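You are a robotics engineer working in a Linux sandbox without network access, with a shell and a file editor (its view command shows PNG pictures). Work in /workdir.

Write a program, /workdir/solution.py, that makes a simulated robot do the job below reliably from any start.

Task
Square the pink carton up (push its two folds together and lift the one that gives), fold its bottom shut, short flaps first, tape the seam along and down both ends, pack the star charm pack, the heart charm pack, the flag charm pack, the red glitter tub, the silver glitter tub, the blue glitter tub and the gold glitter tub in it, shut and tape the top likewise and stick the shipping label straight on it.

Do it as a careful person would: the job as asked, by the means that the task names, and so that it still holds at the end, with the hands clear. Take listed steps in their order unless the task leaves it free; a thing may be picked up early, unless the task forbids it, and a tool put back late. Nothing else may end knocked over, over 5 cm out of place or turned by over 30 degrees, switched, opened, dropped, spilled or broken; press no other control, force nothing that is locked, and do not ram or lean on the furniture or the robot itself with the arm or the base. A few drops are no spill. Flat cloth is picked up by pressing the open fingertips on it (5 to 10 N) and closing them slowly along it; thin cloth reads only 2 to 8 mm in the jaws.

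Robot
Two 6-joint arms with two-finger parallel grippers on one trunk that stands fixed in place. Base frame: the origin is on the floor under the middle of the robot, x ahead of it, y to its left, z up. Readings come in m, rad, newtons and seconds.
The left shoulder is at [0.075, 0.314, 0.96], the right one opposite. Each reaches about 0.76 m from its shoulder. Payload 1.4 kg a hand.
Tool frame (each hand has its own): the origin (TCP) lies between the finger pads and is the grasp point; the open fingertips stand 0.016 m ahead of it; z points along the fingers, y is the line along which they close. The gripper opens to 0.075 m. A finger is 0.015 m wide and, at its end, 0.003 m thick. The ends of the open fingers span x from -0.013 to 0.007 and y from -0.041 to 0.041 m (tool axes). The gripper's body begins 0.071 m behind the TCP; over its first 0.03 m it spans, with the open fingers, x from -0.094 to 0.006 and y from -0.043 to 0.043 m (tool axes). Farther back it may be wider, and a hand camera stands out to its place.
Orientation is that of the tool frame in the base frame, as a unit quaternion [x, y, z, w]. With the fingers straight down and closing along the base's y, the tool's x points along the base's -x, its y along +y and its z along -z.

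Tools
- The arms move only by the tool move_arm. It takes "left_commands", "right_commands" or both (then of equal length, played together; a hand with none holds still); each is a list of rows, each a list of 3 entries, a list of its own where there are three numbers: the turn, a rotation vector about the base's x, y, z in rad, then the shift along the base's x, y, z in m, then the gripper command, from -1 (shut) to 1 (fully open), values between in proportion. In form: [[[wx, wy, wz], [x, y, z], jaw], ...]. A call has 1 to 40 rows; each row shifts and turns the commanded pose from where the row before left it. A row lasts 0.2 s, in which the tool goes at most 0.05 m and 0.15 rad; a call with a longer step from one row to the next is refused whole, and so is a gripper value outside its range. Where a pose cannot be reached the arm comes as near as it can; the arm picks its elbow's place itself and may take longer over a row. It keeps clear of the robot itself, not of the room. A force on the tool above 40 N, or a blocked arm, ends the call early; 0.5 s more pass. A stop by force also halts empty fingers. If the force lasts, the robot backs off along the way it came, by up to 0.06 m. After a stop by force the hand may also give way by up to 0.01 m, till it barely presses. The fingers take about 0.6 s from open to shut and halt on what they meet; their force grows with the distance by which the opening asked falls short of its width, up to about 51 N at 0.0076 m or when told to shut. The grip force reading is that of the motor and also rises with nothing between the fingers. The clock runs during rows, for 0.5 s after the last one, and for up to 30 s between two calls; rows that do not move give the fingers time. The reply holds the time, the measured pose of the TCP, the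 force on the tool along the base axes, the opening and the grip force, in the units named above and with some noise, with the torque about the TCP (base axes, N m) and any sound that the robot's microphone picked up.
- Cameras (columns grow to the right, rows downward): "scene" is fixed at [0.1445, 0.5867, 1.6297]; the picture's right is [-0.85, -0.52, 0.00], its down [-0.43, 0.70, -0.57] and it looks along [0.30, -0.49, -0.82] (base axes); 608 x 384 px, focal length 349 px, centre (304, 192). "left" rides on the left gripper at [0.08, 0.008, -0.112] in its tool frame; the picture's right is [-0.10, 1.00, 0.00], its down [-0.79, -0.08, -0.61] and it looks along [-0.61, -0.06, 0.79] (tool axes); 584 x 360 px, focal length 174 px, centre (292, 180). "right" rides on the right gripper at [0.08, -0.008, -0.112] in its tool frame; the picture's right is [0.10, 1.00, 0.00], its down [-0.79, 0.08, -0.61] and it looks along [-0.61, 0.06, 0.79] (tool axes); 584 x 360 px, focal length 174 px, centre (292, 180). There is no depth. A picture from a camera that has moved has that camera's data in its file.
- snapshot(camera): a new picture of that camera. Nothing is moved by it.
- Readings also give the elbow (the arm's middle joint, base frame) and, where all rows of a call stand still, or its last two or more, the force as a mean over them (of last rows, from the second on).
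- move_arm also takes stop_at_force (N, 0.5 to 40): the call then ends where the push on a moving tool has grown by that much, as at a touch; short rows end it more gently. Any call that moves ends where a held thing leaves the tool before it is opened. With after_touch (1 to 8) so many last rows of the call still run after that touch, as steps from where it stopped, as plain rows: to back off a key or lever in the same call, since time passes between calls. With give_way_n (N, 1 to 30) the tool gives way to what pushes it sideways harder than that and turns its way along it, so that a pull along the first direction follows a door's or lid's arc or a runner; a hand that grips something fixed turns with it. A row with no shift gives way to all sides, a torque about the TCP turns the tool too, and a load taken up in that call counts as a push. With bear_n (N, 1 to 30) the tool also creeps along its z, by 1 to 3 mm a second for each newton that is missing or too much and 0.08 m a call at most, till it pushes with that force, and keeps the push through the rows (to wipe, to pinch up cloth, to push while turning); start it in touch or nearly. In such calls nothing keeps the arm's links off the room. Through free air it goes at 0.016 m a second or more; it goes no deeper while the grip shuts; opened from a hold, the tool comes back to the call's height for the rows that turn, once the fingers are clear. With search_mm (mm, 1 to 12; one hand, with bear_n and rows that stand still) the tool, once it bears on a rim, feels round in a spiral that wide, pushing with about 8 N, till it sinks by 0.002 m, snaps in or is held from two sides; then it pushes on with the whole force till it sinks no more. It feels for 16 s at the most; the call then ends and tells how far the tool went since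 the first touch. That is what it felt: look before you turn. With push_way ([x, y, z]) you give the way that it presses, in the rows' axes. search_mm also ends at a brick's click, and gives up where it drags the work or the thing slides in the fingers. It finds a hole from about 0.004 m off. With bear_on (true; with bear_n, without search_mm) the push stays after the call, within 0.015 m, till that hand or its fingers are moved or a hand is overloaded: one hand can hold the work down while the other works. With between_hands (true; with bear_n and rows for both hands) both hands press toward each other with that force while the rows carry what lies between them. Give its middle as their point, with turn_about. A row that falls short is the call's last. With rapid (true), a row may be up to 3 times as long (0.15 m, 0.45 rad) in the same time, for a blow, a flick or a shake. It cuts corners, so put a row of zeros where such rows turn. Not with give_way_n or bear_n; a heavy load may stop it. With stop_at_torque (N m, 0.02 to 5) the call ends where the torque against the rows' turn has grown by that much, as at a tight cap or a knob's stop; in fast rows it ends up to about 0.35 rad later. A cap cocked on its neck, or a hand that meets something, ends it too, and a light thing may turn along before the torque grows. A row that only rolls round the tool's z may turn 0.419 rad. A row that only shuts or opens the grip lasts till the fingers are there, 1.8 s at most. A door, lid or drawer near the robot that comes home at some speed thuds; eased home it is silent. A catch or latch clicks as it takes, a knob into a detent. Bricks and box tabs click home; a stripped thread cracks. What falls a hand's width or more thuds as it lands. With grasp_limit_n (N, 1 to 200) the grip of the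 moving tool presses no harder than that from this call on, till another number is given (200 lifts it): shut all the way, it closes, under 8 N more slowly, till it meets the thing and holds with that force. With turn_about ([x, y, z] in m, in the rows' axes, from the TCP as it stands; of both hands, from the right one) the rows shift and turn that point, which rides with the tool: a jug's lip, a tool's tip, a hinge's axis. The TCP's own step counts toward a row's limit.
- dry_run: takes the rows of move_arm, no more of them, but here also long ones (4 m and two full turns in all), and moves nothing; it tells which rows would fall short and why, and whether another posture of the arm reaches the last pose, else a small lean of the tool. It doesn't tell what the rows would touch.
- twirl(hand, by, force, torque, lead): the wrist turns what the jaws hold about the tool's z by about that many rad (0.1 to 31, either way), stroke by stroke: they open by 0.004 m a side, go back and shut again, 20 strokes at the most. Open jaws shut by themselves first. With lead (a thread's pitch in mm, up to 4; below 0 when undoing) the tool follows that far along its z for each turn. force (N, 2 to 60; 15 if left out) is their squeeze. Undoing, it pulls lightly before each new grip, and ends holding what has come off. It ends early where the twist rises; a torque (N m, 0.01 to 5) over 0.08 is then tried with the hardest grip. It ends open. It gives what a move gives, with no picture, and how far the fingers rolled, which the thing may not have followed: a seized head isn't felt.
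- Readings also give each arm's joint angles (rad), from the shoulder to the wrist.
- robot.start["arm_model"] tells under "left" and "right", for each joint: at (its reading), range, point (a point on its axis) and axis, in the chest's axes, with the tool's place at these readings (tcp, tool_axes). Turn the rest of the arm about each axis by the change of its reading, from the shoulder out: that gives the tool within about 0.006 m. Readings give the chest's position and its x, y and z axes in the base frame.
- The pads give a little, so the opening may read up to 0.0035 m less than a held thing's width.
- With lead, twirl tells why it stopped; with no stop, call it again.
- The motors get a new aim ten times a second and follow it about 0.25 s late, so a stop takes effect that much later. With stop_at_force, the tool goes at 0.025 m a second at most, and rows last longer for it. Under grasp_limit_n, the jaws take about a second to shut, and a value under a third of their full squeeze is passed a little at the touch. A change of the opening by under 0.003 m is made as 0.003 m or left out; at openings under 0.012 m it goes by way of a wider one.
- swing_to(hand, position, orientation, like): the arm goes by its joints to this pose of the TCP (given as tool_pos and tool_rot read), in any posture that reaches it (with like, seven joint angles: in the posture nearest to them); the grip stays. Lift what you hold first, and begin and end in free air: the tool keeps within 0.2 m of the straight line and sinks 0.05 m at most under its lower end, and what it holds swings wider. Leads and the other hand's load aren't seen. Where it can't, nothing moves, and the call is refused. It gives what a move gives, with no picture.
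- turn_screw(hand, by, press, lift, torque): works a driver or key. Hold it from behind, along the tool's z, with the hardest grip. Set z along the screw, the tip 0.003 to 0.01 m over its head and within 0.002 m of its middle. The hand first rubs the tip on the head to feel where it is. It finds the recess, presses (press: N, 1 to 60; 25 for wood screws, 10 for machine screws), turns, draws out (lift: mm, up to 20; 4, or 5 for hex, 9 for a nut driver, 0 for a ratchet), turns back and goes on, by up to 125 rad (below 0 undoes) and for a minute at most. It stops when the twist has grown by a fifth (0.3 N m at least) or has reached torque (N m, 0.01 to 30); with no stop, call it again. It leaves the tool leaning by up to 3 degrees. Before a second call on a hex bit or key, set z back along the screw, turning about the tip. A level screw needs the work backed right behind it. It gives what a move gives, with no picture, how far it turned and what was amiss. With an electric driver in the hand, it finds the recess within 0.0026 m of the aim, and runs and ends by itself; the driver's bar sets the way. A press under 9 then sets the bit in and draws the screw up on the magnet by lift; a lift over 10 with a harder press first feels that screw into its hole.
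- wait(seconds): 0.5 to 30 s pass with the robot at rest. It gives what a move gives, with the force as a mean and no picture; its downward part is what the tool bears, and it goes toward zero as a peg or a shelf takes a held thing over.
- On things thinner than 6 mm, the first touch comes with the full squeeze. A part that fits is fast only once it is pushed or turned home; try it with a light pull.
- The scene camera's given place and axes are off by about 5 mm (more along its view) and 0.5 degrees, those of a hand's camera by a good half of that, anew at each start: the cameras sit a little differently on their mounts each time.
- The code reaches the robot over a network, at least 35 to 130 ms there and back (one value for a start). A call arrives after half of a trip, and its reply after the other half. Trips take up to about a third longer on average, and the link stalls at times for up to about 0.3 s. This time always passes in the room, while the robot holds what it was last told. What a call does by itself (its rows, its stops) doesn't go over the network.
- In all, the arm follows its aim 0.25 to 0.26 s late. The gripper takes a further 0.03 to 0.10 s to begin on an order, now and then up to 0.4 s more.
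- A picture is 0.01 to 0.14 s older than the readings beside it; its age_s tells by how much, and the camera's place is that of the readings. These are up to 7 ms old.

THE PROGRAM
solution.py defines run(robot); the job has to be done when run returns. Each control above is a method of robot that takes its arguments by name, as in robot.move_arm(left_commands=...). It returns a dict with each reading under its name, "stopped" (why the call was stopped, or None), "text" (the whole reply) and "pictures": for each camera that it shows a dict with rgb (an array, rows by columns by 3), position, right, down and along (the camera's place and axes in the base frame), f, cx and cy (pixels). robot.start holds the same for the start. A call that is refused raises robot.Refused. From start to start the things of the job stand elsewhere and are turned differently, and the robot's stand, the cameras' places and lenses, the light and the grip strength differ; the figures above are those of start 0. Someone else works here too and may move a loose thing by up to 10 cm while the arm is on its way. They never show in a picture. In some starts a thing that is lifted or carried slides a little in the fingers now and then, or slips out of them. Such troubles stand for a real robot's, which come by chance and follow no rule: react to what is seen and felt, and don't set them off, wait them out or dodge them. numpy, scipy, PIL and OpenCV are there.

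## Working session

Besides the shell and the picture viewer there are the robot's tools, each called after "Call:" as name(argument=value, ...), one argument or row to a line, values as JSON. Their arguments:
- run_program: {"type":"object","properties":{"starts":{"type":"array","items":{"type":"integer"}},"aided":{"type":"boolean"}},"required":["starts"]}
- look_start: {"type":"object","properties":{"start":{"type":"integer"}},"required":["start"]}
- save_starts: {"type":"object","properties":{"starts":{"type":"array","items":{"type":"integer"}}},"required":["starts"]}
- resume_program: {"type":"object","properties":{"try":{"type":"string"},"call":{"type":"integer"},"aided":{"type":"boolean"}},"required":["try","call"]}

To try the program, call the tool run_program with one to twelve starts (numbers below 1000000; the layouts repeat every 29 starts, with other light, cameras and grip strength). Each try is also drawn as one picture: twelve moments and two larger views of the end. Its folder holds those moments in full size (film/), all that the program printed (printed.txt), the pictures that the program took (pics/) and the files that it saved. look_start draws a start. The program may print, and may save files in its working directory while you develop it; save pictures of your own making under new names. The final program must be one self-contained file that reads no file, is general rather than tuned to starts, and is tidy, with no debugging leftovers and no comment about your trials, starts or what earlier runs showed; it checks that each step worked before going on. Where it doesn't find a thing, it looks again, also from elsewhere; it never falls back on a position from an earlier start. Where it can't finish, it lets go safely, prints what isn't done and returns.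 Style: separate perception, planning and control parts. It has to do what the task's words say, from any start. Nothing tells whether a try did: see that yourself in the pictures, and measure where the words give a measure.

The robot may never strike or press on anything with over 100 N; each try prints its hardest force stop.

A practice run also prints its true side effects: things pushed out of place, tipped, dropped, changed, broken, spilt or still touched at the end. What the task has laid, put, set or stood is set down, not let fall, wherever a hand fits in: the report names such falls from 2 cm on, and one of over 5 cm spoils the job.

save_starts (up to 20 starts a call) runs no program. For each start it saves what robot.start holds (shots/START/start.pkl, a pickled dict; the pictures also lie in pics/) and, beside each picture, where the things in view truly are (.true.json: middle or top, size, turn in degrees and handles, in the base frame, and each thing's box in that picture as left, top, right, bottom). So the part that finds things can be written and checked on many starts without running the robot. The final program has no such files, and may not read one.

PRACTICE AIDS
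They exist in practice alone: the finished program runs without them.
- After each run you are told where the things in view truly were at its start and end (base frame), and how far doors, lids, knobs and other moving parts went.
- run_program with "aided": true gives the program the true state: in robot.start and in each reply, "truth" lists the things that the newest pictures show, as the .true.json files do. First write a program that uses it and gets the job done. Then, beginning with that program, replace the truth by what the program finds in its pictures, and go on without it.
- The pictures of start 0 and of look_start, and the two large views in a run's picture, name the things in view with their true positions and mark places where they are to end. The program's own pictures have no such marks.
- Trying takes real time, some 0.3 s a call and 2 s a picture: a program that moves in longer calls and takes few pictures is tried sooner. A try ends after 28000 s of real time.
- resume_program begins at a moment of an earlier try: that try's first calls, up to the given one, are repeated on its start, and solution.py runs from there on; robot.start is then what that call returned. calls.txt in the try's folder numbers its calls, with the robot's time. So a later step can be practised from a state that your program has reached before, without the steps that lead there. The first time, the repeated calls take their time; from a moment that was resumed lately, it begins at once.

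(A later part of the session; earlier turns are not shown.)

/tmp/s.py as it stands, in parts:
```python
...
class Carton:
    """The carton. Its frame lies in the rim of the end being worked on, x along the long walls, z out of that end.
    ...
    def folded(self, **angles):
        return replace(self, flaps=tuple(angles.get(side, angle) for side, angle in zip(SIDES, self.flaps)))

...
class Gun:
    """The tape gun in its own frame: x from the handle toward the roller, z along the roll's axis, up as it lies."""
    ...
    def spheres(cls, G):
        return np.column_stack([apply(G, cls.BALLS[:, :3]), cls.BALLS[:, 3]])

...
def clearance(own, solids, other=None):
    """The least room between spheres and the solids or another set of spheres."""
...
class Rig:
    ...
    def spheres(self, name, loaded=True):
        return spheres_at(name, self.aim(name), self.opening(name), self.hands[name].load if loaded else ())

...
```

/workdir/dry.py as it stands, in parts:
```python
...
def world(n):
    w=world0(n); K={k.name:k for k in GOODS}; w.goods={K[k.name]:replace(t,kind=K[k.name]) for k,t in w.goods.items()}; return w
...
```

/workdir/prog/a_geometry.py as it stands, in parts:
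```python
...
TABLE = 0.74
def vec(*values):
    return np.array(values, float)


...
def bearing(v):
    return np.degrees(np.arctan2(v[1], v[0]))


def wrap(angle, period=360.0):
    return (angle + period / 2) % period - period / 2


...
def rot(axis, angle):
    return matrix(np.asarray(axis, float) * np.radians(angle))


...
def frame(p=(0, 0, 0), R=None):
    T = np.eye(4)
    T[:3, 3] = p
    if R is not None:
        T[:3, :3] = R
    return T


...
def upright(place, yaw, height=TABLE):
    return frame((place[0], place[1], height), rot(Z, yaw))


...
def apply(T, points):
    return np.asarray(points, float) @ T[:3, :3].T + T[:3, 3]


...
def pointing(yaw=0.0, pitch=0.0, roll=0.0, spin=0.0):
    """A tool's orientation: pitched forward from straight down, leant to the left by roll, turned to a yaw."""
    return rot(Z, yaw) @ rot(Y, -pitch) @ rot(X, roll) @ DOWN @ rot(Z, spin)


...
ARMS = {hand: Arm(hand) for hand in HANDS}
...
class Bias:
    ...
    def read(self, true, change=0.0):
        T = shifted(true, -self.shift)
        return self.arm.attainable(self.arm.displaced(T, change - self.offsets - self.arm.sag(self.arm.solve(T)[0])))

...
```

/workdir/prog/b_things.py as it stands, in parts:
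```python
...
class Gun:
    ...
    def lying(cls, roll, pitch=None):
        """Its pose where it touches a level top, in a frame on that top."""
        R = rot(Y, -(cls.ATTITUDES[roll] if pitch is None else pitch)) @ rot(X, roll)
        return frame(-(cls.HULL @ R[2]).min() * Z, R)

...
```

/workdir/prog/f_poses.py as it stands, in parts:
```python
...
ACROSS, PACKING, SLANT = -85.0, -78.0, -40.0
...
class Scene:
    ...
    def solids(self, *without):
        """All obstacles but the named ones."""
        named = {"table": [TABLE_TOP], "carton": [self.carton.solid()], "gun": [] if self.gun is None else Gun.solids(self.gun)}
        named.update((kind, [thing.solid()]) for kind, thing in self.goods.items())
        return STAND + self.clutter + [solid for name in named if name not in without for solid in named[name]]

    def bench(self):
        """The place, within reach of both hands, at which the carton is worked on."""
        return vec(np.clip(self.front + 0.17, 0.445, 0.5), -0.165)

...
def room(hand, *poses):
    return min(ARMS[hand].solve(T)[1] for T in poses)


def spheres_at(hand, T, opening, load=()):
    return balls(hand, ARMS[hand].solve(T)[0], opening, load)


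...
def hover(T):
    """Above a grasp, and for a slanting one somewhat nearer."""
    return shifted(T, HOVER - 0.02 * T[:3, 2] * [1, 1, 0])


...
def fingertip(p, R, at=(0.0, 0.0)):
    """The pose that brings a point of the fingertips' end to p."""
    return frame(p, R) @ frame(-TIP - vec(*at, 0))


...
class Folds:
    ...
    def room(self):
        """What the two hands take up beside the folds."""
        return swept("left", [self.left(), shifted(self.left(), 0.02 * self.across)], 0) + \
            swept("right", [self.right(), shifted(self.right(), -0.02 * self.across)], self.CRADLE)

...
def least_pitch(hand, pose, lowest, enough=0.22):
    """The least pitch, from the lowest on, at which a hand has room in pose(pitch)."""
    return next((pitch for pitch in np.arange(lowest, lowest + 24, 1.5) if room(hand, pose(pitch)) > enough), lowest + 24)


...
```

View /workdir/runs/079_start199/film.png

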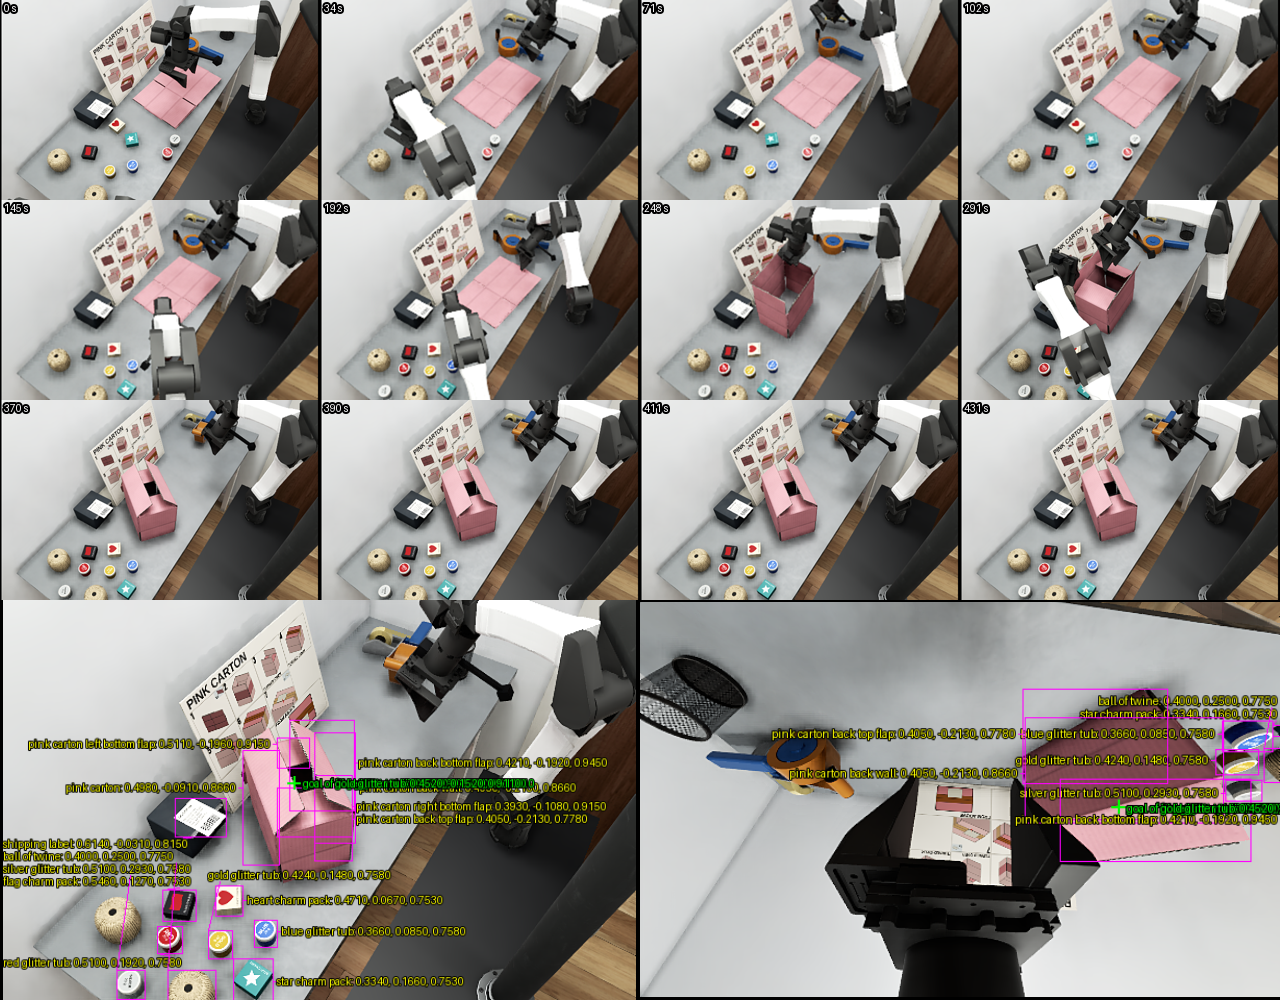

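View /workdir/runs/079_start187/film.png

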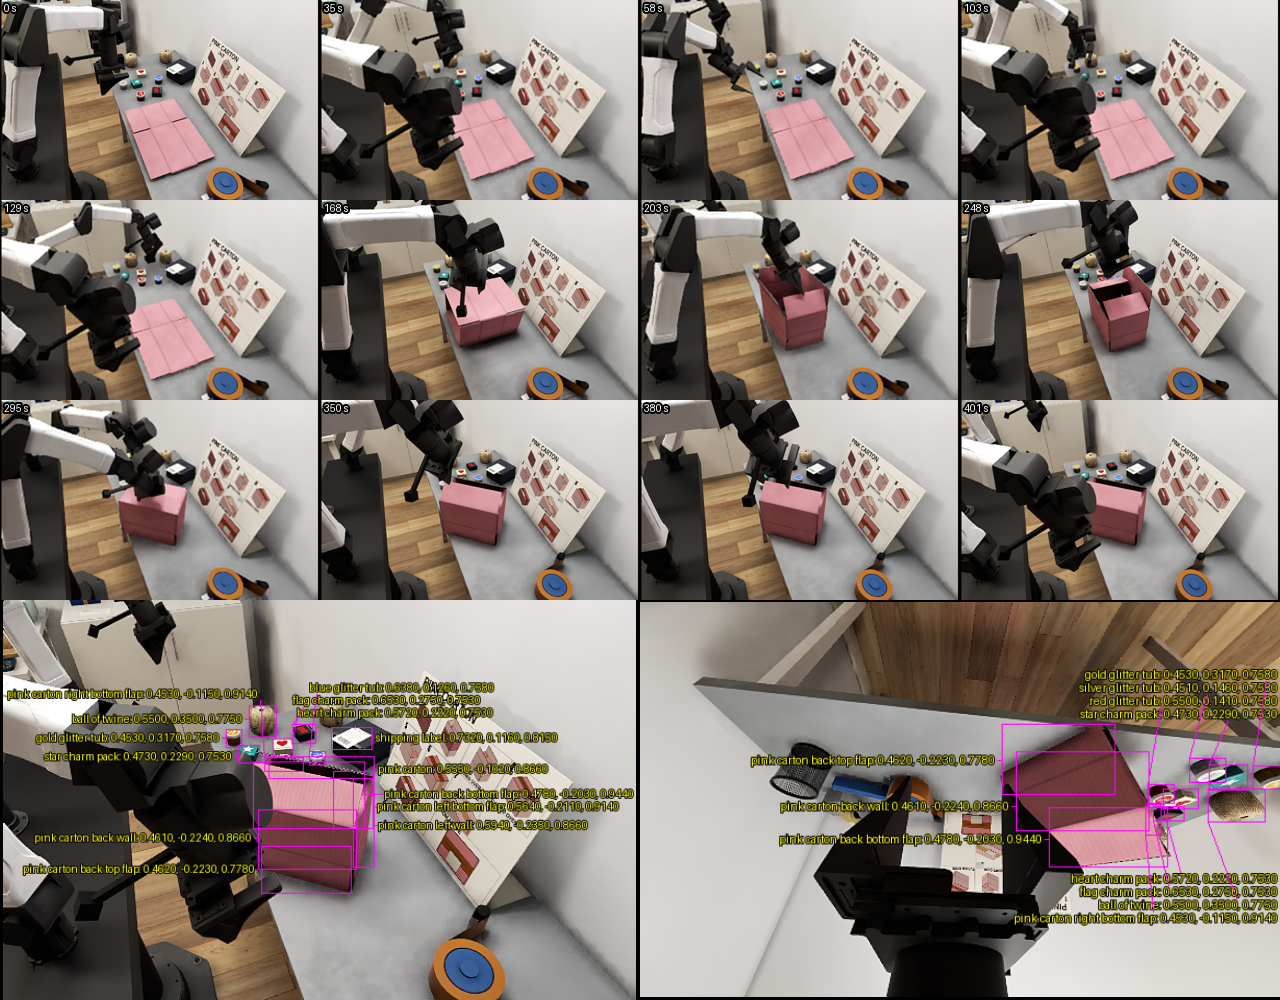

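```bash
cd /workdir; cat dry.py; grep -v heard runs/079_start181/printed.txt | cut -c1-220 | head -20; sed -n 27,165p prog/f_poses.py; awk '/^class Gun/,/^def feeder|^class [A-FH-Z]/' prog/b_things.py | head -70; sed -n 45,66p prog/l_tape.py; nproc
```

```text
"""kinematic dry run with oracle eyes: python3 dry.py [-f FIRST_STEP] [-l LAST] START.."""
import sys,os,pickle,time,traceback
sys.path.insert(0,'/workdir/prog')
from z_job import *
import z_job,h_eyes
np.set_printoptions(precision=3,suppress=True,linewidth=220)
W=pickle.load(open('/workdir/worlds.pkl','rb'))
MODS=[m for m in list(sys.modules.values()) if '/prog/' in (getattr(m,'__file__',None) or '')]
def soft(ok,why):
    if not ok and ('reach' in why or 'room' in why or 'in the way' in why or 'got at' in why or 'brought' in why): raise Trouble(why)
for m in MODS:
    m.expect=soft; m.search_carton=lambda v,g,*a:g; m.flap_angle=lambda v,c,s,e:c.angle(s); m.gun_near=lambda v,g:g; m.tape_cover=lambda v:(1,1); m.fit_carton=lambda v,g,*a:(g,Fit(0,0,1,99))
FAULT=float(os.environ.get('FAULT',0))
class Fake:
    class Refused(Exception): pass
    def __init__(s,n):
        s.start=pickle.load(open(f'/workdir/shots/{n%29}/start.pkl','rb')); s.now={k:v for k,v in s.start.items() if k!='pictures'}
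        s.T={h:read_pose(s.now,h) for h in HANDS}; s.worst={}; s.job=None; s.moving=[]
    def note(s,key,v,more=''):
        if v<s.worst.get(key,(9,))[0]:
            f=[f for f in traceback.extract_stack() if ('/prog/' in f.filename or f.name=='survey') and f.name not in('move','play','track','travel','go','anchor')][-1]; s.worst[key]=(v,f'{f.name}:{f.lineno}{more and chr(47)+more}')
    def put(s):
        B={}
        for h in HANDS:
            q,r=Arm(h).solve(s.T[h]); s.note('room '+h[0],r)
            s.now[h+'_tool_pos']=s.T[h][:3,3].tolist(); s.now[h+'_tool_rot']=Rotation.from_matrix(s.T[h][:3,:3]).as_quat().tolist()
            H=s.job.rig.hands[h]; B[h]=spheres_at(h,H.bias.true(s.T[h],-H.effort(H.aim,NO_PUSH)/Arm.STIFFNESS),s.now[h+'_width'],H.load)
            sc=s.job.eyes.scene
            if sc:
                s.note('clutter',clearance(B[h],sc.clutter+STAND),f'{h[0]}{np.argmin([clearance(b[None],sc.clutter+STAND) for b in B[h]])}' if clearance(B[h],sc.clutter+STAND)<0.01 else '')
                others=sc.solids('table','carton')[len(STAND)+len(sc.clutter):]
                if others: s.note('things',clearance(B[h][[0,1,2,3,4,5,6,7,-1]],others))
            if sc and any(f.name=='travel' for f in traceback.extract_stack()) and h in s.moving:
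                P=[]
                for part in sc.carton.parts()[:8]:
                    F=frame(part[0],np.column_stack([unit(part[k]-part[0]) for k in (4,2,1)])); p=apply(inv(F),part); P.append(Solid(F,p.min(0),p.max(0)))
                s.note('carton',clearance(B[h],P),f'{h[0]}{np.argmin([clearance(b[None],P) for b in B[h]])}' if clearance(B[h],P)<0.01 else '')
        big=lambda b:b[b[:,3]>0.015]
        s.note('arms',clearance(big(B['left']),STAND[:0]+[Solid(frame(),(9,9,9),(10,10,10))],big(B['right'])))
    def move_arm(s,**k):
        n=max(map(len,k.values())); s.moving=[key[:-9] for key in k]
        for i in range(n):
            for key,rows in k.items():
                h=key[:-9]; w,d,j=rows[i]; assert len(rows)==n and np.linalg.norm(d)<=0.05 and np.linalg.norm(w)<=0.15,(w,d)
                s.T[h]=frame(s.T[h][:3,3]+d,matrix(w)@s.T[h][:3,:3]); s.now[h+'_width']=(j+1)*0.0375 if not(len(s.job.rig.hands[h].load) and FAULT) else max(0.023,(j+1)*0.0375+0.004)
            s.put()
        s.now['time']+=0.2*n+0.6; s.now['stopped']=None; s.now['heard']='rip'
        if FAULT and s.job.eyes.scene and np.random.rand()<FAULT:
            s.now['stopped']='force'; print('   fault at',[f.name for f in traceback.extract_stack() if '/prog/' in f.filename][1:5])
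        return dict(s.now)
    def swing_to(s,hand,position,orientation): s.T[hand]=frame(position,Rotation.from_quat(orientation).as_matrix()); s.put(); return dict(s.now)
    def wait(s,seconds): s.now['time']+=seconds; return dict(s.now)
def world(n):
    w=world0(n); K={k.name:k for k in GOODS}; w.goods={K[k.name]:replace(t,kind=K[k.name]) for k,t in w.goods.items()}; return w
def world0(n):
    w=W[n]
    if isinstance(w,Scene):
        w=copy.deepcopy(w); w.home=w.gun; return w
    c,G,goods,front,side,S,label=w; return Scene(c,{g.kind:g for g in goods},G,G,label,front,side,S+feeder(label))
def oracle(job,n):
    e=job.eyes
    def survey():
        job.rig.travel(REST,UNSURVEYED,OPEN); o4=np.radians(float(os.environ.get('OFF4',0))); job.rig.set_biases({h:e.optics.bias(h,np.r_[Optics.OFFSETS+[0,0,0,o4,0,0],np.zeros(9)]) for h in HANDS}); e.scene=world(n); return e.scene
    z_job.Seam.feel=lambda *a:0; z_job.Seam.miss=lambda *a:0*Z
    e.survey=survey; e.follow_goods=lambda:False; e.view=lambda *c:None; job.gunner.gauge=lambda:None; e.thing=lambda h,t:t; e.goods=lambda k:None; e.label_on=lambda c:None; e.label_on_feeder=lambda:False; h_eyes.find_thing=lambda v,k,*a,**kw:(e.scene.label,1)
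    if hasattr(sys.modules['__main__'],'more'): more(job)
exec(open('/workdir/dry_more.py').read()) if os.path.exists('/workdir/dry_more.py') else None
if __name__=='__main__':
  a=sys.argv[1:]; first=last=None; every='-v' in a; a=[x for x in a if x!='-v']
  CK=None
  if '-c' in a: k=a.index('-c'); CK=a[k+1]; del a[k:k+2]
  if '-l' in a: k=a.index('-l'); last=a[k+1]; del a[k:k+2]
  if '-f' in a: k=a.index('-f'); first=a[k+1]; del a[k:k+2]
  for n in (map(int,a) if a else W):
    for h in HANDS: ARMS[h].base=Arm(h).base
    r=Fake(n); job=r.job=Job(r); oracle(job,n); t0=time.time(); out=[]; on=not first
    done=[]
    if CK:
        c=pickle.load(open(CK,'rb')); job.rig.hands=c['hands']; job.eyes.scene=c['scene']; done=c['done']
        for h in HANDS: job.rig.hands[h].arm=ARMS[h]
        job.rig.set_biases({h:job.rig.hands[h].bias for h in HANDS})
        for name,d in c['own'].items(): (job if name=='job' else getattr(job,name)).__dict__.update(d)
        for h in HANDS: r.T[h]=job.rig.hands[h].sent
        for h in HANDS: r.now[h+'_tool_pos']=r.T[h][:3,3].tolist(); r.now[h+'_tool_rot']=Rotation.from_matrix(r.T[h][:3,:3]).as_quat().tolist()
    for words,step in job.steps():
        if words in done: continue
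        r.worst={}; on=on or first in words
        try: job.persist(words,step) if FAULT else step()
        except Trouble as e: out.append(f'   TROUBLE {words}: {e} {[f"{f.name}:{f.lineno}" for f in traceback.extract_tb(e.__traceback__)][1:4]}'); break
        lim={'room l':0.1,'room r':0.1,'clutter':0.004,'things':0.0,'arms':0.012,'carton':0.008}
        bad=[f'{k} {v:.3f}@{w}' for k,(v,w) in r.worst.items() if v<lim[k] or every]
        if bad and on: out.append(f'   {words}: '+', '.join(bad))
        if last and last in words: break
    print(n,''.join(k.name[0] for k in job.eyes.scene.packed),f"t={r.now['time']:.0f} cpu={time.time()-t0:.0f}",*out,sep='\n' if out else ' ')
      ! {'stopped': 'stopped in row 4 (right hand): the held thing left the tool; the commanded pose is now the measured one', 'stopped in row 4 (right hand)': 'the held thing le

## call 265 t=362 ['tape:157', 'lay_strip:127', 'prepare:59', 'go:19', 'travel:222']
Trying again to tape the bottom: the arm was stopped: stopped in row 4 (right hand): the held thing left the tool; the commanded pose is now the measured one.
[394 c287] gun (392,-734,769) y18 att 0 true [0.394, -0.73, 0.769] 18.0 t0 
[425 c308] gun (383,-673,769) y-34 att 0 true [0.384, -0.669, 0.769] -34.0 t0 
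[542 c387] tape the bottom C(508,-77,866) y145 t90 bbf=90 bw=90 fbf=90 lbf=90 lw=90 rbf=90 rw=90
[614 c441] stand it upright C(521,-146,793) y-78 t90 btf=-16 bw=90 lbf=90 lw=90 rbf=90 rw=90
[628 c456] open its top wide C(519,-140,793) y-78 t90 btf=-16 bw=90 lbf=90 ltf=-24 lw=90 rbf=90 rtf=-28 rw=90

## call 523 t=725 ['pack:54', 'stow:59', 'take:104', 'expect:18']
Trying again to pack 1 of the goods: the right hand missed the star charm pack.
  bent C(520,-148,793) y-78 t90 bbf=90 btf=-13 bw=90 ftf=11 ltf=-22 lw=90 rtf=-28
[1126 c781] force a jam C(520,-148,792) y-78 t90 btf=-14 bw=90 lbf=90 ltf=-22 lw=90 rtf=-28 rw=90
   lag -3   lag 3   lag 8   lag 3   lag 3   lag 2   lag 1   lag 0   lag 9   lag 8   lag -1   lag -19[1144 c799] fold the top's short flaps C(520,-148,792) y-78 t90 btf=-14 bw=90 lbf=90 ltf=62 lw=90 rbf=90 rtf=65 rw=90
[1180 c831] start the top's first long flap C(497,-97,792) y-41 t90 btf=-20 bw=90 ftf=32 lbf=90 ltf=85 lw=90 rbf=90 rtf=84 rw=90
[1201 c851] fold the top's long flaps C(496,-90,792) y-41 t90 btf=43 bw=90 ftf=50 ltf=87 lw=90 rbf=90 rtf=87 rw=90
[1219 c860] DROP com (420,-609,904) low 93 

## call 862 t=1222 ['tape:157', 'lay_strip:127', 'prepare:59', 'go:19', 'travel:222']
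class Scene:
    """What is known of the table. `goods` holds what stands on it; `gun` is None while it is in the hand.

    `home` is where the gun belongs, `becoming` holds the other shapes that the carton may have while it is being
    worked on, and `decoys` what was taken for goods but is out of all reach.
    """

    carton: Carton
    goods: dict
    gun: np.ndarray
    home: np.ndarray
    label: Thing
    front: float
    side: float
    clutter: list
    packed: tuple = ()
    becoming: tuple = ()
    decoys: tuple = ()

    def solids(self, *without):
        """All obstacles but the named ones."""
        named = {"table": [TABLE_TOP], "carton": [self.carton.solid()], "gun": [] if self.gun is None else Gun.solids(self.gun)}
        named.update((kind, [thing.solid()]) for kind, thing in self.goods.items())
        return STAND + self.clutter + [solid for name in named if name not in without for solid in named[name]]

    def bench(self):
        """The place, within reach of both hands, at which the carton is worked on."""
        return vec(np.clip(self.front + 0.17, 0.445, 0.5), -0.165)

    def on_bench(self):
        return np.linalg.norm(self.carton.place - self.bench()) < 0.06

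    def stood(self, carton):
        """The carton as it is to be stood. Without a floor it creeps away and turns a little while its flaps are folded."""
        place, yaw = (self.bench(), PACKING) if carton.floored else (np.minimum(self.bench(), 0.485), ACROSS + 4.5)
        return Carton(place, yaw, carton.lean, floored=carton.floored).folded(right=-20)

    def handover(self):
        """The place beside the carton at which the left hand sets goods down for the right one."""
        return vec(max(0.38, self.front + 0.06), 0.085)

    def working_room(self):
        """What the carton sweeps as it is turned round and over."""
        return [Solid(upright(self.bench(), 0), (-x, -y, 0), (x, y, 0.2)) for x, y in ((0.15, 0.13), (0.09, 0.165))]

    def recognise(self, thing):
        """Notes one of the goods, which may so far have been taken for clutter."""
        self.goods[thing.kind] = thing
        self.clutter = [solid for solid in self.clutter
                        if solid.distance(vec(*thing.place, TABLE + 0.02)) > 0 or (solid.high - solid.low).max() > 0.105]

    def missing(self):
        return [kind for kind in GOODS if kind not in self.goods and kind not in self.packed]


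def room(hand, *poses):
    return min(ARMS[hand].solve(T)[1] for T in poses)


def spheres_at(hand, T, opening, load=()):
    return balls(hand, ARMS[hand].solve(T)[0], opening, load)


def swept(hand, poses, opening):
    """Boxes round those parts of a hand that come down among the things on the table."""
    low = [ball for T in poses for ball in spheres_at(hand, T, opening) if ball[2] - ball[3] < TABLE + 0.075]
    return [Solid(frame(ball[:3]), -ball[3] - vec(0, 0, 0.012), (ball[3], ball[3], 0.1)) for ball in low]


def fingertips(T, opening):
    """Small obstacles that keep the fingertips from where they are in a pose."""
    return [Solid(T @ frame(TIP + side * opening / 2 * Y), [-0.002] * 3, [0.002] * 3) for side in (1, -1)]


def merit(hand, poses, solids, opening, enough=0.012):
    """How comfortable poses are: 1 when they are well within reach and clear of the solids, under 0 when they are not.

    Down to BRUSHING, only the generous wrapping of the hand is in the way, not the hand itself.
    """
    reach = room(hand, *poses) / 0.25 - 0.2
    if reach < 0:
        return reach - 10
    free = min(clearance(spheres_at(hand, T, opening), solids) for T in poses) / enough + 0.4
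    return min(reach, 1) * np.interp(free, [0, 1, 2.5], [0, 0.93, 1]) if free > 0 else free


def eye(target, distance, R):
    """The pose in which a hand's camera sees a point from a distance, clear of its own fingers."""
    return frame(np.asarray(target) - R @ (vec(0.08, 0, -0.112) + distance * vec(-sin(12), 0, cos(12))), R)


def vantage(hand, carton, solids):
    """A pose from which a hand sees the whole carton from its own side."""
    target = np.vstack(carton.parts()).mean(0)
    options = [eye(target, distance, pointing(-SIDE[hand] * yaw, pitch))
               for distance in (0.38, 0.42, 0.34) for pitch in (35, 45, 25) for yaw in (60, 50, 70, 40)]
    return max(options, key=lambda T: merit(hand, [T], solids, 0.075, 0.02))


def past_far_end(carton, solids):
    """A pose from which the right hand sees the far wall of the shut carton."""
    target = apply(carton.frame(), (LONG / 2 + 0.08, 0, -0.03))
    options = [eye(target, distance, pointing(yaw, pitch, -20)) for yaw in (90, 80, 70) for distance in (0.21, 0.25) for pitch in (35, 45, 25)]
    return max(options, key=lambda T: min(merit("right", [T], solids, 0.075, 0.02), 0.8))


def overhead(place, solids):
    """The hand, and its pose, that sees a place on the table best from nearly straight above."""
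    options = [(hand, eye(vec(*place, TABLE), 0.25, pointing(-SIDE[hand] * yaw, pitch)))
               for pitch in (12, 22, 32, 42) for hand in HANDS for yaw in (15, 45, -15, -35)]
    return max(options, key=lambda option: min(merit(option[0], option[1:], solids, 0.075), 0.6))


def over_carton(hand, carton, solids):
    """A pose from which a hand sees the floor of the open carton."""
    options = [eye(vec(*carton.place, TABLE), distance, pointing(-SIDE[hand] * yaw, pitch))
               for distance in (0.38, 0.35) for pitch in (5, 12, 20) for yaw in (12, 40, 70)]
    return max(options, key=lambda T: merit(hand, [T], solids, 0.075))


def first_in_reach(hand, *poses):
    """The first of the poses that a hand reaches with some room, else the one that it comes nearest to."""
    return max(poses, key=lambda T: min(room(hand, T), 0.08))


def drawn_in(hand, T):
    """A pose in free air, brought a little nearer to the shoulder if it is at the very end of the arm's reach."""
    inward = unit(ARMS[hand].base - backed(T, 0.2)[:3, 3])
    return next((pose for pose in (shifted(T, way * inward) for way in (0, 0.006, 0.012, 0.018)) if room(hand, pose) > 0.1), T)


def retreat(hand, T, top):
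    """Poses that take a hand back from where it works, and up to a height if it reaches that."""
    back = first_in_reach(hand, *(shifted(backed(T, 0.025), vec(-nearer, 0, 0.015)) for nearer in (0, 0.015, 0.03)))
    rise = np.clip(top - back[2, 3], 0.03, 0.2)
    options = [shifted(backed(back, farther), share * rise * Z) for share in (1, 0.6, 0.3) for farther in (0, 0.04)]
    return [pose for pose in (back, next((pose for pose in options if room(hand, pose) > 0.05), back)) if room(hand, pose) > 0] or [T]


class Gun:
    """The tape gun in its own frame: x from the handle toward the roller, z along the roll's axis, up as it should lie.

    `ATTITUDES` gives its pitch for each roll about the handle at which it may come to rest after a fall. `TIPPING` gives
    the roll and pitch in which it is let go to get it nearer to lying right, and the roll at which it then rests.
    """

    WEIGHT, WIDTH, THICKNESS = 3.6, 0.023, 0.032
    HUB, ROLLER, BALANCE, GRIP = vec(0.038, 0.011, 0), vec(0.1435, -0.0525, 0), vec(0.03, 0, 0), vec(-0.055, -0.017, -0.006)
    BALLS = np.array([(0.036, 0.0115, 0, 0.058), (0.135, -0.045, 0, 0.034), (0.09, -0.02, 0, 0.04),
                      *[(x, -0.017, 0, 0.02) for x in (-0.05, -0.08, -0.11, -0.14)]])
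    ROLL, CORE = drum(HUB, 0.054, -0.027, 0.023), drum(HUB, 0.0365, 0.0225, 0.0228)
    HANDLE = np.vstack([block((-0.152, -0.017 - y, -z), (-0.024, -0.017 + y, z)) for y, z in ((0.011, 0.01), (0.005, 0.016))])
    PLATE = np.array([(x, y, -0.029) for x, y in ((-0.035, -0.035), (-0.035, 0.022), (0.07, 0.022), (0.149, -0.049), (0.142, -0.061))])
    HULL = np.vstack([ROLL, HANDLE, PLATE, drum(ROLLER, 0.01, -0.027, 0.025)])
    ATTITUDES = {0: 0.0, 180: 4.0, -90: 21.5, 90: 6.7}
    TIPPING = {180: (-95, 6.0, -90), -90: (-40, 0.0, 0), 90: (40, 3.0, 0)}

    @classmethod
    def lying(cls, roll, pitch=None):
        """Its pose where it touches a level top, in a frame on that top."""
        R = rot(Y, -(cls.ATTITUDES[roll] if pitch is None else pitch)) @ rot(X, roll)
        return frame(-(cls.HULL @ R[2]).min() * Z, R)

    @classmethod
    def attitude(cls, G):
        return max(cls.ATTITUDES, key=lambda roll: G[2, 1] * sin(roll) + G[2, 2] * cos(roll))

    @classmethod
    def parts(cls, G):
        core = cls.CORE - 0.049 * Z * (G[2, 2] < -0.5)
        return {"orange": [apply(G, cls.ROLL)], "blue": [apply(G, core), apply(G, cls.HANDLE)]}

    @classmethod
    def spheres(cls, G):
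        return np.column_stack([apply(G, cls.BALLS[:, :3]), cls.BALLS[:, 3]])

    @staticmethod
    def solids(G):
        """Its roll, its nose and its handle."""
        return [Solid(G, (-0.016, -0.04, -0.029), (0.088, 0.063, 0.029)), Solid(G, (0.08, -0.063, -0.029), (0.154, 0, 0.029)),
                Solid(G, (-0.153, -0.029, -0.029), (0.0, -0.005, 0.017))]
        for station in stations:
            self.press(station, force)
            self.seam.feel(station, self.gun())
            self.rig.hands["right"].aim = self.tool(station)
            self.rig.correct("right", gain=gain)

    def prepare(self):
        """Takes the gun to the far end of the carton, and shuts the flaps."""
        scene, gunner = self.scene, self.gunner
        if not scene.on_bench() or not Seam(scene.carton).within_reach():
            self.turner.swivel(SLANT - 2)
        self.go({"left": vantage("left", scene.carton, scene.solids())})
        gunner.take_for_taping(scene.working_room())
        ready = Seam(scene.carton).gun(Seam.READY)
        self.go({"right": erecting(scene, gunner.berth, ready, gunner.held)})
        self.go({"right": ready @ gunner.held})
        gunner.gauge()
        self.eyes.carton(scene.carton, ["left"], lean=2)
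        self.folder.hold_shut()
        self.seam, self.stops = Seam(scene.carton), 0

    def start(self):
2
```

```bash
cd /workdir && cat > t90.py <<'E'
import sys
sys.argv=['x']
exec(open('dry.py').read().split("if __name__")[0])
print(sorted(W))
CASES={187:((635,-569),70,0,(555,-102)),179:((690,-479),101,0,(563,-93)),174:((452,-333),175,-90,(513,-95)),1174:((459,-471),152,-90,(513,-95)),181:((464,-709),82,-90,(496,-90)),
       1181:((592,-716),52,-90,(496,-90)),183:((601,-547),121,180,(497,-81)),199:((540,-600),70,-90,(498,-91))}
def scene_for(n):
    n%=1000
    k=[k for k in W if k%29==n%29]
    if not k: return None
    s=world(k[-1]); s.carton=Carton(s.bench(),SLANT-2,0.0).folded(left=50,right=44,near=88,far=88)
    s.goods={}
    return s
def gun_at(p,yaw,att): return upright(vec(*p)/1e3,yaw)@Gun.lying(att)
if __name__=='__main__':
  for n,(p,yaw,att,_) in CASES.items():
    s=scene_for(n)
    if s is None: print(n,'no world'); continue
    s.gun=gun_at(p,yaw,att); solids=s.solids('table','gun')
    print(n,'front',round(s.front,3),'home',s.home[:2,3],'clutter',[(apply(c.pose if hasattr(c,'pose') else c.T if hasattr(c,'T') else c.frame,(c.low+c.high)/2)[:2].round(2).tolist(),(c.high-c.low).round(2).tolist()) for c in s.clutter if apply(c.pose if hasattr(c,'pose') else c.T if hasattr(c,'T') else c.frame,(c.low+c.high)/2)[1]<-0.1])
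    def behind(point):
        pose=lambda pitch: fingertip((*point[:2], TABLE + 0.011), pointing(bearing(point - ARMS["right"].base), pitch))
        return pose(least_pitch("right", lambda pitch: hover(pose(pitch)), 26, 0.15))
    G=s.gun; hub, nearer = apply(G, Gun.HUB), -np.sign(wrap(bearing(G[:, 0]) + 30))
    for sense,along in itertools.product((nearer,-nearer),(-0.12,-0.09,-0.06)):
        turned = [frame(hub, rot(Z, sense * part)) @ frame(-hub) @ G for part in range(-16, 33, 16)]
        arc = [behind(apply(H, (along, Gun.GRIP[1], 0))) for H in turned]
        print('   ',sense,along,'room',[round(room('right',T),2) for T in arc],'free',[round(clearance(spheres_at('right',T,0),solids)*1e3) for T in arc],'handle',[round(clearance(Gun.spheres(H)[3:], solids)*1e3) for H in turned],'pitch',[round(np.degrees(np.arccos(-T[2,2]))) for T in arc])
E
grep -n "class Solid" -A22 prog/a_geometry.py; grep -n "def least_pitch" -A4 prog/f_poses.py; grep -n "^def balls" -B22 -A16 prog/*.py | cut -c1-200; OMP_NUM_THREADS=1 python3 t90.py
```

```text
545:def least_pitch(hand, pose, lowest, enough=0.22):
546-    """The least pitch, from the lowest on, at which a hand has room in pose(pitch)."""
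547-    return next((pitch for pitch in np.arange(lowest, lowest + 24, 1.5) if room(hand, pose(pitch)) > enough), lowest + 24)
548-
549-
prog/b_things.py-1-from a_geometry import *
prog/b_things.py-2-
prog/b_things.py-3-# ---------------------------------------------------------------------------------------------------------------------
prog/b_things.py-4-# Models of the robot's hands and of the things of the job
prog/b_things.py-5-# ---------------------------------------------------------------------------------------------------------------------
prog/b_things.py-6-
prog/b_things.py-7-TIP = vec(0.0, 0.0, 0.016)
prog/b_things.py-8-TIP_CORNERS = block((-0.008, -0.003, 0.016), (0.007, 0.003, 0.016))[::2]
prog/b_things.py-9-HAND_BALLS = np.array([*((x, y, -0.08, 0.027) for x in (-0.074, -0.016) for y in (-0.026, 0.026)), (-0.044, 0.0, -0.105, 0.045),
prog/b_things.py-10-                       (-0.044, 0.0, -0.14, 0.043), (0.03, 0.0, -0.125, 0.022), (0.085, 0.0, -0.12, 0.028)])
prog/b_things.py-11-FINGER_BALLS = np.array([(-0.002, -0.002, 0.009, 0.008), (-0.008, -0.005, -0.008, 0.014), (-0.02, -0.004, -0.03, 0.023),
prog/b_things.py-12-                         (-0.047, 0.001, -0.052, 0.02), (-0.006, 0.006, -0.048, 0.017)])
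prog/b_things.py-13-
prog/b_things.py-14-
prog/b_things.py:15:def balls(hand, q, opening, load=()):
prog/b_things.py-16-    """Spheres (x, y, z, radius) that wrap a forearm, its hand and what it carries."""
prog/b_things.py-17-    _, elbow, pitch, centre, T = ARMS[hand].links(q)
prog/b_things.py-18-    fingers = [(FINGER_BALLS + [0, opening / 2, 0, 0]) * [1, side, 1, 1] for side in (1, -1)]
prog/b_things.py-19-    local = np.vstack([HAND_BALLS, *fingers, np.reshape(load, (-1, 4))])
prog/b_things.py-20-    arm = [[*(elbow + s * (pitch - elbow)), 0.045] for s in np.linspace(0, 1, 5)] + [[*centre, 0.045]]
prog/b_things.py-21-    return np.vstack([np.column_stack([apply(T, local[:, :3]), local[:, 3]]), arm])
prog/b_things.py-22-
prog/b_things.py-23-
prog/b_things.py-24-def finger_parts(opening):
prog/b_things.py-25-    """The two fingers as a camera sees them, each in two convex pieces, in the tool's frame."""
prog/b_things.py-26-    def section(depth, thickness):
prog/b_things.py-27-        return block((-0.008 - 0.93 * depth, 0.0006, 0.016 - depth), (0.004, thickness, 0.016 - depth))[::2]
prog/b_things.py-28-
prog/b_things.py-29-    tip, middle, root = section(0, 0.003), section(0.025, 0.0077), section(0.062, 0.023)
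prog/b_things.py-30-    return [(np.vstack(ends) + Y * opening / 2) * [1, side, 1] for side in (1, -1) for ends in ((tip, middle), (middle, root))]
prog/b_things.py-31-
[0, 1, 2, 4, 6, 7, 8, 10, 14, 16, 18, 19, 20, 22, 24, 25, 27, 28, 58, 61, 66, 72, 77, 78, 85, 128, 131, 137, 142]
187 no world
179 no world
174 front 0.286 home [ 0.47  -0.425] clutter [([0.44, -0.68], [0.08, 0.05, 0.1]), ([0.75, -0.19], [0.1, 0.42, 0.31])]
    1.0 -0.12 room [np.float64(1.17), np.float64(1.14), np.float64(1.17), np.float64(1.24)] free [34, 2, -18, -52] handle [44, 22, 0, -23] pitch [26, 26, 26, 26]
    1.0 -0.09 room [np.float64(1.29), np.float64(1.28), np.float64(1.29), np.float64(1.32)] free [24, -5, -33, -63] handle [44, 22, 0, -23] pitch [26, 26, 26, 26]
    1.0 -0.06 room [np.float64(1.22), np.float64(1.24), np.float64(1.23), np.float64(1.18)] free [10, -16, -37, -54] handle [44, 22, 0, -23] pitch [26, 26, 26, 26]
    -1.0 -0.12 room [np.float64(1.17), np.float64(1.14), np.float64(1.17), np.float64(1.24)] free [-18, 2, 34, 66] handle [0, 22, 44, 65] pitch [26, 26, 26, 26]
    -1.0 -0.09 room [np.float64(1.29), np.float64(1.28), np.float64(1.29), np.float64(1.31)] free [-33, -5, 24, 50] handle [0, 22, 44, 65] pitch [26, 26, 26, 26]
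    -1.0 -0.06 room [np.float64(1.23), np.float64(1.24), np.float64(1.22), np.float64(1.18)] free [-37, -16, 10, 35] handle [0, 22, 44, 65] pitch [26, 26, 26, 26]
1174 front 0.286 home [ 0.47  -0.425] clutter [([0.44, -0.68], [0.08, 0.05, 0.1]), ([0.75, -0.19], [0.1, 0.42, 0.31])]
    1.0 -0.12 room [np.float64(0.9), np.float64(0.84), np.float64(0.85), np.float64(0.93)] free [64, 104, 79, 54] handle [93, 135, 87, 47] pitch [26, 26, 26, 26]
    1.0 -0.09 room [np.float64(1.1), np.float64(1.05), np.float64(1.06), np.float64(1.12)] free [74, 108, 96, 79] handle [93, 135, 87, 47] pitch [26, 26, 26, 26]
    1.0 -0.06 room [np.float64(1.26), np.float64(1.24), np.float64(1.24), np.float64(1.27)] free [83, 111, 109, 86] handle [93, 135, 87, 47] pitch [26, 26, 26, 26]
    -1.0 -0.12 room [np.float64(0.85), np.float64(0.84), np.float64(0.9), np.float64(1.02)] free [79, 104, 64, 30] handle [87, 135, 93, 45] pitch [26, 26, 26, 26]
    -1.0 -0.09 room [np.float64(1.06), np.float64(1.05), np.float64(1.1), np.float64(1.19)] free [96, 108, 74, 42] handle [87, 135, 93, 45] pitch [26, 26, 26, 26]
    -1.0 -0.06 room [np.float64(1.24), np.float64(1.24), np.float64(1.26), np.float64(1.29)] free [109, 111, 83, 62] handle [87, 135, 93, 45] pitch [26, 26, 26, 26]
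181 front 0.214 home [ 0.432 -0.635] clutter [([0.39, -0.85], [0.07, 0.08, 0.1]), ([0.69, -0.27], [0.1, 0.41, 0.31])]
    -1.0 -0.12 room [np.float64(-0.12), np.float64(0.2), np.float64(0.26), np.float64(0.56)] free [-12, -25, -28, -16] handle [46, 3, -35, -19] pitch [43, 38, 30, 26]
    -1.0 -0.09 room [np.float64(0.1), np.float64(0.22), np.float64(0.28), np.float64(0.65)] free [3, -4, -11, 3] handle [46, 3, -35, -19] pitch [38, 33, 28, 26]
    -1.0 -0.06 room [np.float64(0.23), np.float64(0.21), np.float64(0.4), np.float64(0.72)] free [23, 13, 4, 11] handle [46, 3, -35, -19] pitch [33, 29, 26, 26]
    1.0 -0.12 room [np.float64(0.26), np.float64(0.2), np.float64(-0.12), np.float64(-0.14)] free [-28, -25, -12, 27] handle [-35, 3, 46, 80] pitch [30, 38, 43, 47]
    1.0 -0.09 room [np.float64(0.28), np.float64(0.22), np.float64(0.1), np.float64(-0.11)] free [-11, -4, 3, 32] handle [-35, 3, 46, 80] pitch [28, 33, 38, 41]
    1.0 -0.06 room [np.float64(0.4), np.float64(0.21), np.float64(0.23), np.float64(0.23)] free [4, 13, 23, 42] handle [-35, 3, 46, 80] pitch [26, 29, 33, 37]
1181 front 0.214 home [ 0.432 -0.635] clutter [([0.39, -0.85], [0.07, 0.08, 0.1]), ([0.69, -0.27], [0.1, 0.41, 0.31])]
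    -1.0 -0.12 room [np.float64(-0.28), np.float64(-0.12), np.float64(0.17), np.float64(0.25)] free [34, 18, 20, 35] handle [108, 66, 35, 47] pitch [50, 44, 35, 26]
    -1.0 -0.09 room [np.float64(-0.19), np.float64(0.04), np.float64(0.04), np.float64(0.29)] free [55, 43, 43, 60] handle [108, 66, 35, 47] pitch [50, 44, 35, 29]
    -1.0 -0.06 room [np.float64(-0.15), np.float64(-0.11), np.float64(0.11), np.float64(0.15)] free [77, 68, 69, 79] handle [108, 66, 35, 47] pitch [48, 43, 37, 30]
    1.0 -0.12 room [np.float64(0.17), np.float64(-0.12), np.float64(-0.28), np.float64(-0.59)] free [20, 18, 34, 53] handle [35, 66, 108, 156] pitch [35, 44, 50, 50]
    1.0 -0.09 room [np.float64(0.04), np.float64(0.04), np.float64(-0.19), np.float64(-0.45)] free [43, 43, 55, 70] handle [35, 66, 108, 156] pitch [35, 44, 50, 50]
    1.0 -0.06 room [np.float64(0.11), np.float64(-0.11), np.float64(-0.15), np.float64(-0.31)] free [69, 68, 77, 80] handle [35, 66, 108, 156] pitch [37, 43, 48, 50]
183 no world
199 front 0.238 home [ 0.475 -0.624] clutter [([0.39, -0.85], [0.07, 0.08, 0.1]), ([0.7, -0.35], [0.1, 0.38, 0.31])]
    -1.0 -0.12 room [np.float64(0.23), np.float64(0.34), np.float64(0.77), np.float64(1.11)] free [89, 72, 65, 87] handle [114, 83, 84, 115] pitch [35, 28, 26, 26]
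    -1.0 -0.09 room [np.float64(0.15), np.float64(0.4), np.float64(0.8), np.float64(1.08)] free [111, 97, 92, 107] handle [114, 83, 84, 115] pitch [30, 26, 26, 26]
    -1.0 -0.06 room [np.float64(0.22), np.float64(0.53), np.float64(0.81), np.float64(1.04)] free [101, 116, 120, 126] handle [114, 83, 84, 115] pitch [28, 26, 26, 26]
    1.0 -0.12 room [np.float64(0.77), np.float64(0.34), np.float64(0.23), np.float64(-0.1)] free [65, 72, 89, 95] handle [84, 83, 114, 103] pitch [26, 28, 35, 41]
    1.0 -0.09 room [np.float64(0.8), np.float64(0.4), np.float64(0.15), np.float64(0.11)] free [92, 97, 111, 98] handle [84, 83, 114, 103] pitch [26, 26, 30, 37]
    1.0 -0.06 room [np.float64(0.81), np.float64(0.53), np.float64(0.22), np.float64(0.16)] free [120, 116, 101, 82] handle [84, 83, 114, 103] pitch [26, 26, 28, 32]
```

```bash
cd /workdir && sed -n 1,62p prog/i_carry.py; grep -n "^def find_clutter" -A42 prog/d_finders.py; sed -n 521,540p prog/f_poses.py
```

```text
from h_eyes import *

# ---------------------------------------------------------------------------------------------------------------------
# Control: taking things up and setting them down
# ---------------------------------------------------------------------------------------------------------------------


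class Worker:
    """What all the skills share: the arms, the cameras and what is known of the table."""

    def __init__(self, rig, eyes):
        self.rig, self.eyes = rig, eyes

    @property
    def scene(self):
        return self.eyes.scene

    def go(self, goals, jaw=None):
        self.rig.travel(goals, self.scene.solids(), jaw)
        self.rig.correct(*goals)

    def descend(self, hand, T):
        """Lowers a hand to a pose, or till it is felt to bear on something; returns how far above the pose it has stayed."""
        rig = self.rig
        rig.track({hand: blend(T, hover(T), 0.35)}, speed=0.15)
        free = rig.support(hand)
        rig.move({hand: shifted(T, 0.005 * Z)}, speed=0.06)
        if rig.support(hand) > free + 12:
            return rig.pose(hand)[2, 3] - T[2, 3]
        rig.correct(hand)
        rig.move({hand: T}, speed=0.04)
        return 0.0

    def settle(self, hand, poses):
        """Lowers a hand through poses, but no farther once its load, which may have slid in the fingers, bears on something."""
        for T in poses:
            self.rig.move({hand: T}, speed=0.05)
            if self.rig.support(hand) > 8:
                return self.rig.pose(hand)
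            self.rig.correct(hand)
        return None

    def grip(self, hand, jaw, low, high, what):
        self.rig.move({hand: jaw}, hold=3)
        expect(low < self.rig.opening(hand) < high, f"the {hand} hand missed {what}")

    def let_go(self, hand, jaw, away):
        self.rig.hands[hand].carry()
        self.rig.relax(hand)
        self.rig.move({hand: jaw}, hold=2)
        self.rig.move({hand: away}, speed=0.15)

    def back_off(self, keep):
        """Draws both hands back from their work; fingers that grip something open first, but for those that are to keep it."""
        rig = self.rig
        rig.slacken()
        for hand in HANDS:
            if hand not in keep and rig.grips(hand):
                rig.move({hand: jaw_for(rig.opening(hand) + 0.02)}, hold=2)
        top = TABLE + 0.1 if self.scene is None else self.scene.carton.solid().corners()[:, 2].max() + 0.04
        for hands in (HANDS, HANDS[:1], HANDS[1:]):
            with suppress(Trouble):
274:def find_clutter(views, front, side, known):
275-    """Boxes round what stands on the table besides the known solids."""
276-    plan = Plan(views, *TABLE_AREA, TABLE, 0.004)
277-    cover = np.minimum(plan.layer("not table"), Plan(views, *TABLE_AREA, TABLE + 0.05, plan.step).layer("not table"))
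278-    taken = (cv2.blur(cover, (3, 3)) > 0.4) & (abs(plan.points[..., 0] - front - 0.225) < 0.205) & (plan.points[..., 1] < side)
279-    for solid in known:
280-        taken &= solid.distance(plan.points) > 0.012 + min(0.06, 1.1 * (solid.corners()[:, 2].max() - TABLE))
281-    taken = cv2.morphologyEx(np.uint8(taken), cv2.MORPH_CLOSE, np.ones((3, 3)))
282-    count, labels = cv2.connectedComponents(cv2.morphologyEx(taken, cv2.MORPH_OPEN, np.ones((5, 5))))
283-    solids = []
284-    for blob in (plan.points[labels == label] for label in range(1, count)):
285-        low, size = blob.min(0), np.ptp(blob, axis=0)
286-        if size[1] > 0.3 and low[0] > front + 0.3:
287-            solids.append(Solid(frame(low, rot(Y, 18)), (0, 0, 0), (0.1, size[1], 0.31)))
288-        elif len(blob) > 80:
289-            solids.append(Solid(frame(low), (0, 0, 0), size + (0.075 if low[1] > 0 else 0.1) * Z))
290-    return solids
def between_flaps(carton, angle, height=0.0):
    """The open right hand, leaning so that one fingertip lies on the near short flap, the other's flank on the far one's edge."""
    F = carton.frame()
    point = apply(carton.flap("near", angle), (0, BOARD / 2, 0.055)) - 0.032 * F[:3, 1] + height * Z
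    return fingertip(point, F[:3, :3] @ rot(Y, 27) @ axes(vec(0, sin(22), -cos(22)), x=-Y), (0.007, 0.0375))


class FlapGrip:
    """The left hand gripping the long flap at its side by the near end; the hand lies flatter where it has far to reach."""

    def __init__(self, carton):
        self.lean = least_pitch("left", lambda lean: self.pose(carton, carton.angle("left"), 0.06, lean), 66, 0.28)
        self.within_reach = room("left", self.pose(carton, carton.angle("left"), 0.06)) > 0.2

    def pose(self, carton, angle, off=0.0, lean=None):
        F, along, lean = carton.flap("left", angle), carton.frame()[:3, 0], lean or self.lean
        return frame(apply(F, (0.05 + off) * Z) - (0.088 + 0.3 * off) * along, axes(sin(lean) * along - cos(lean) * F[:3, 2], x=-along))


def flap_push(carton, side, angle, rest):
```

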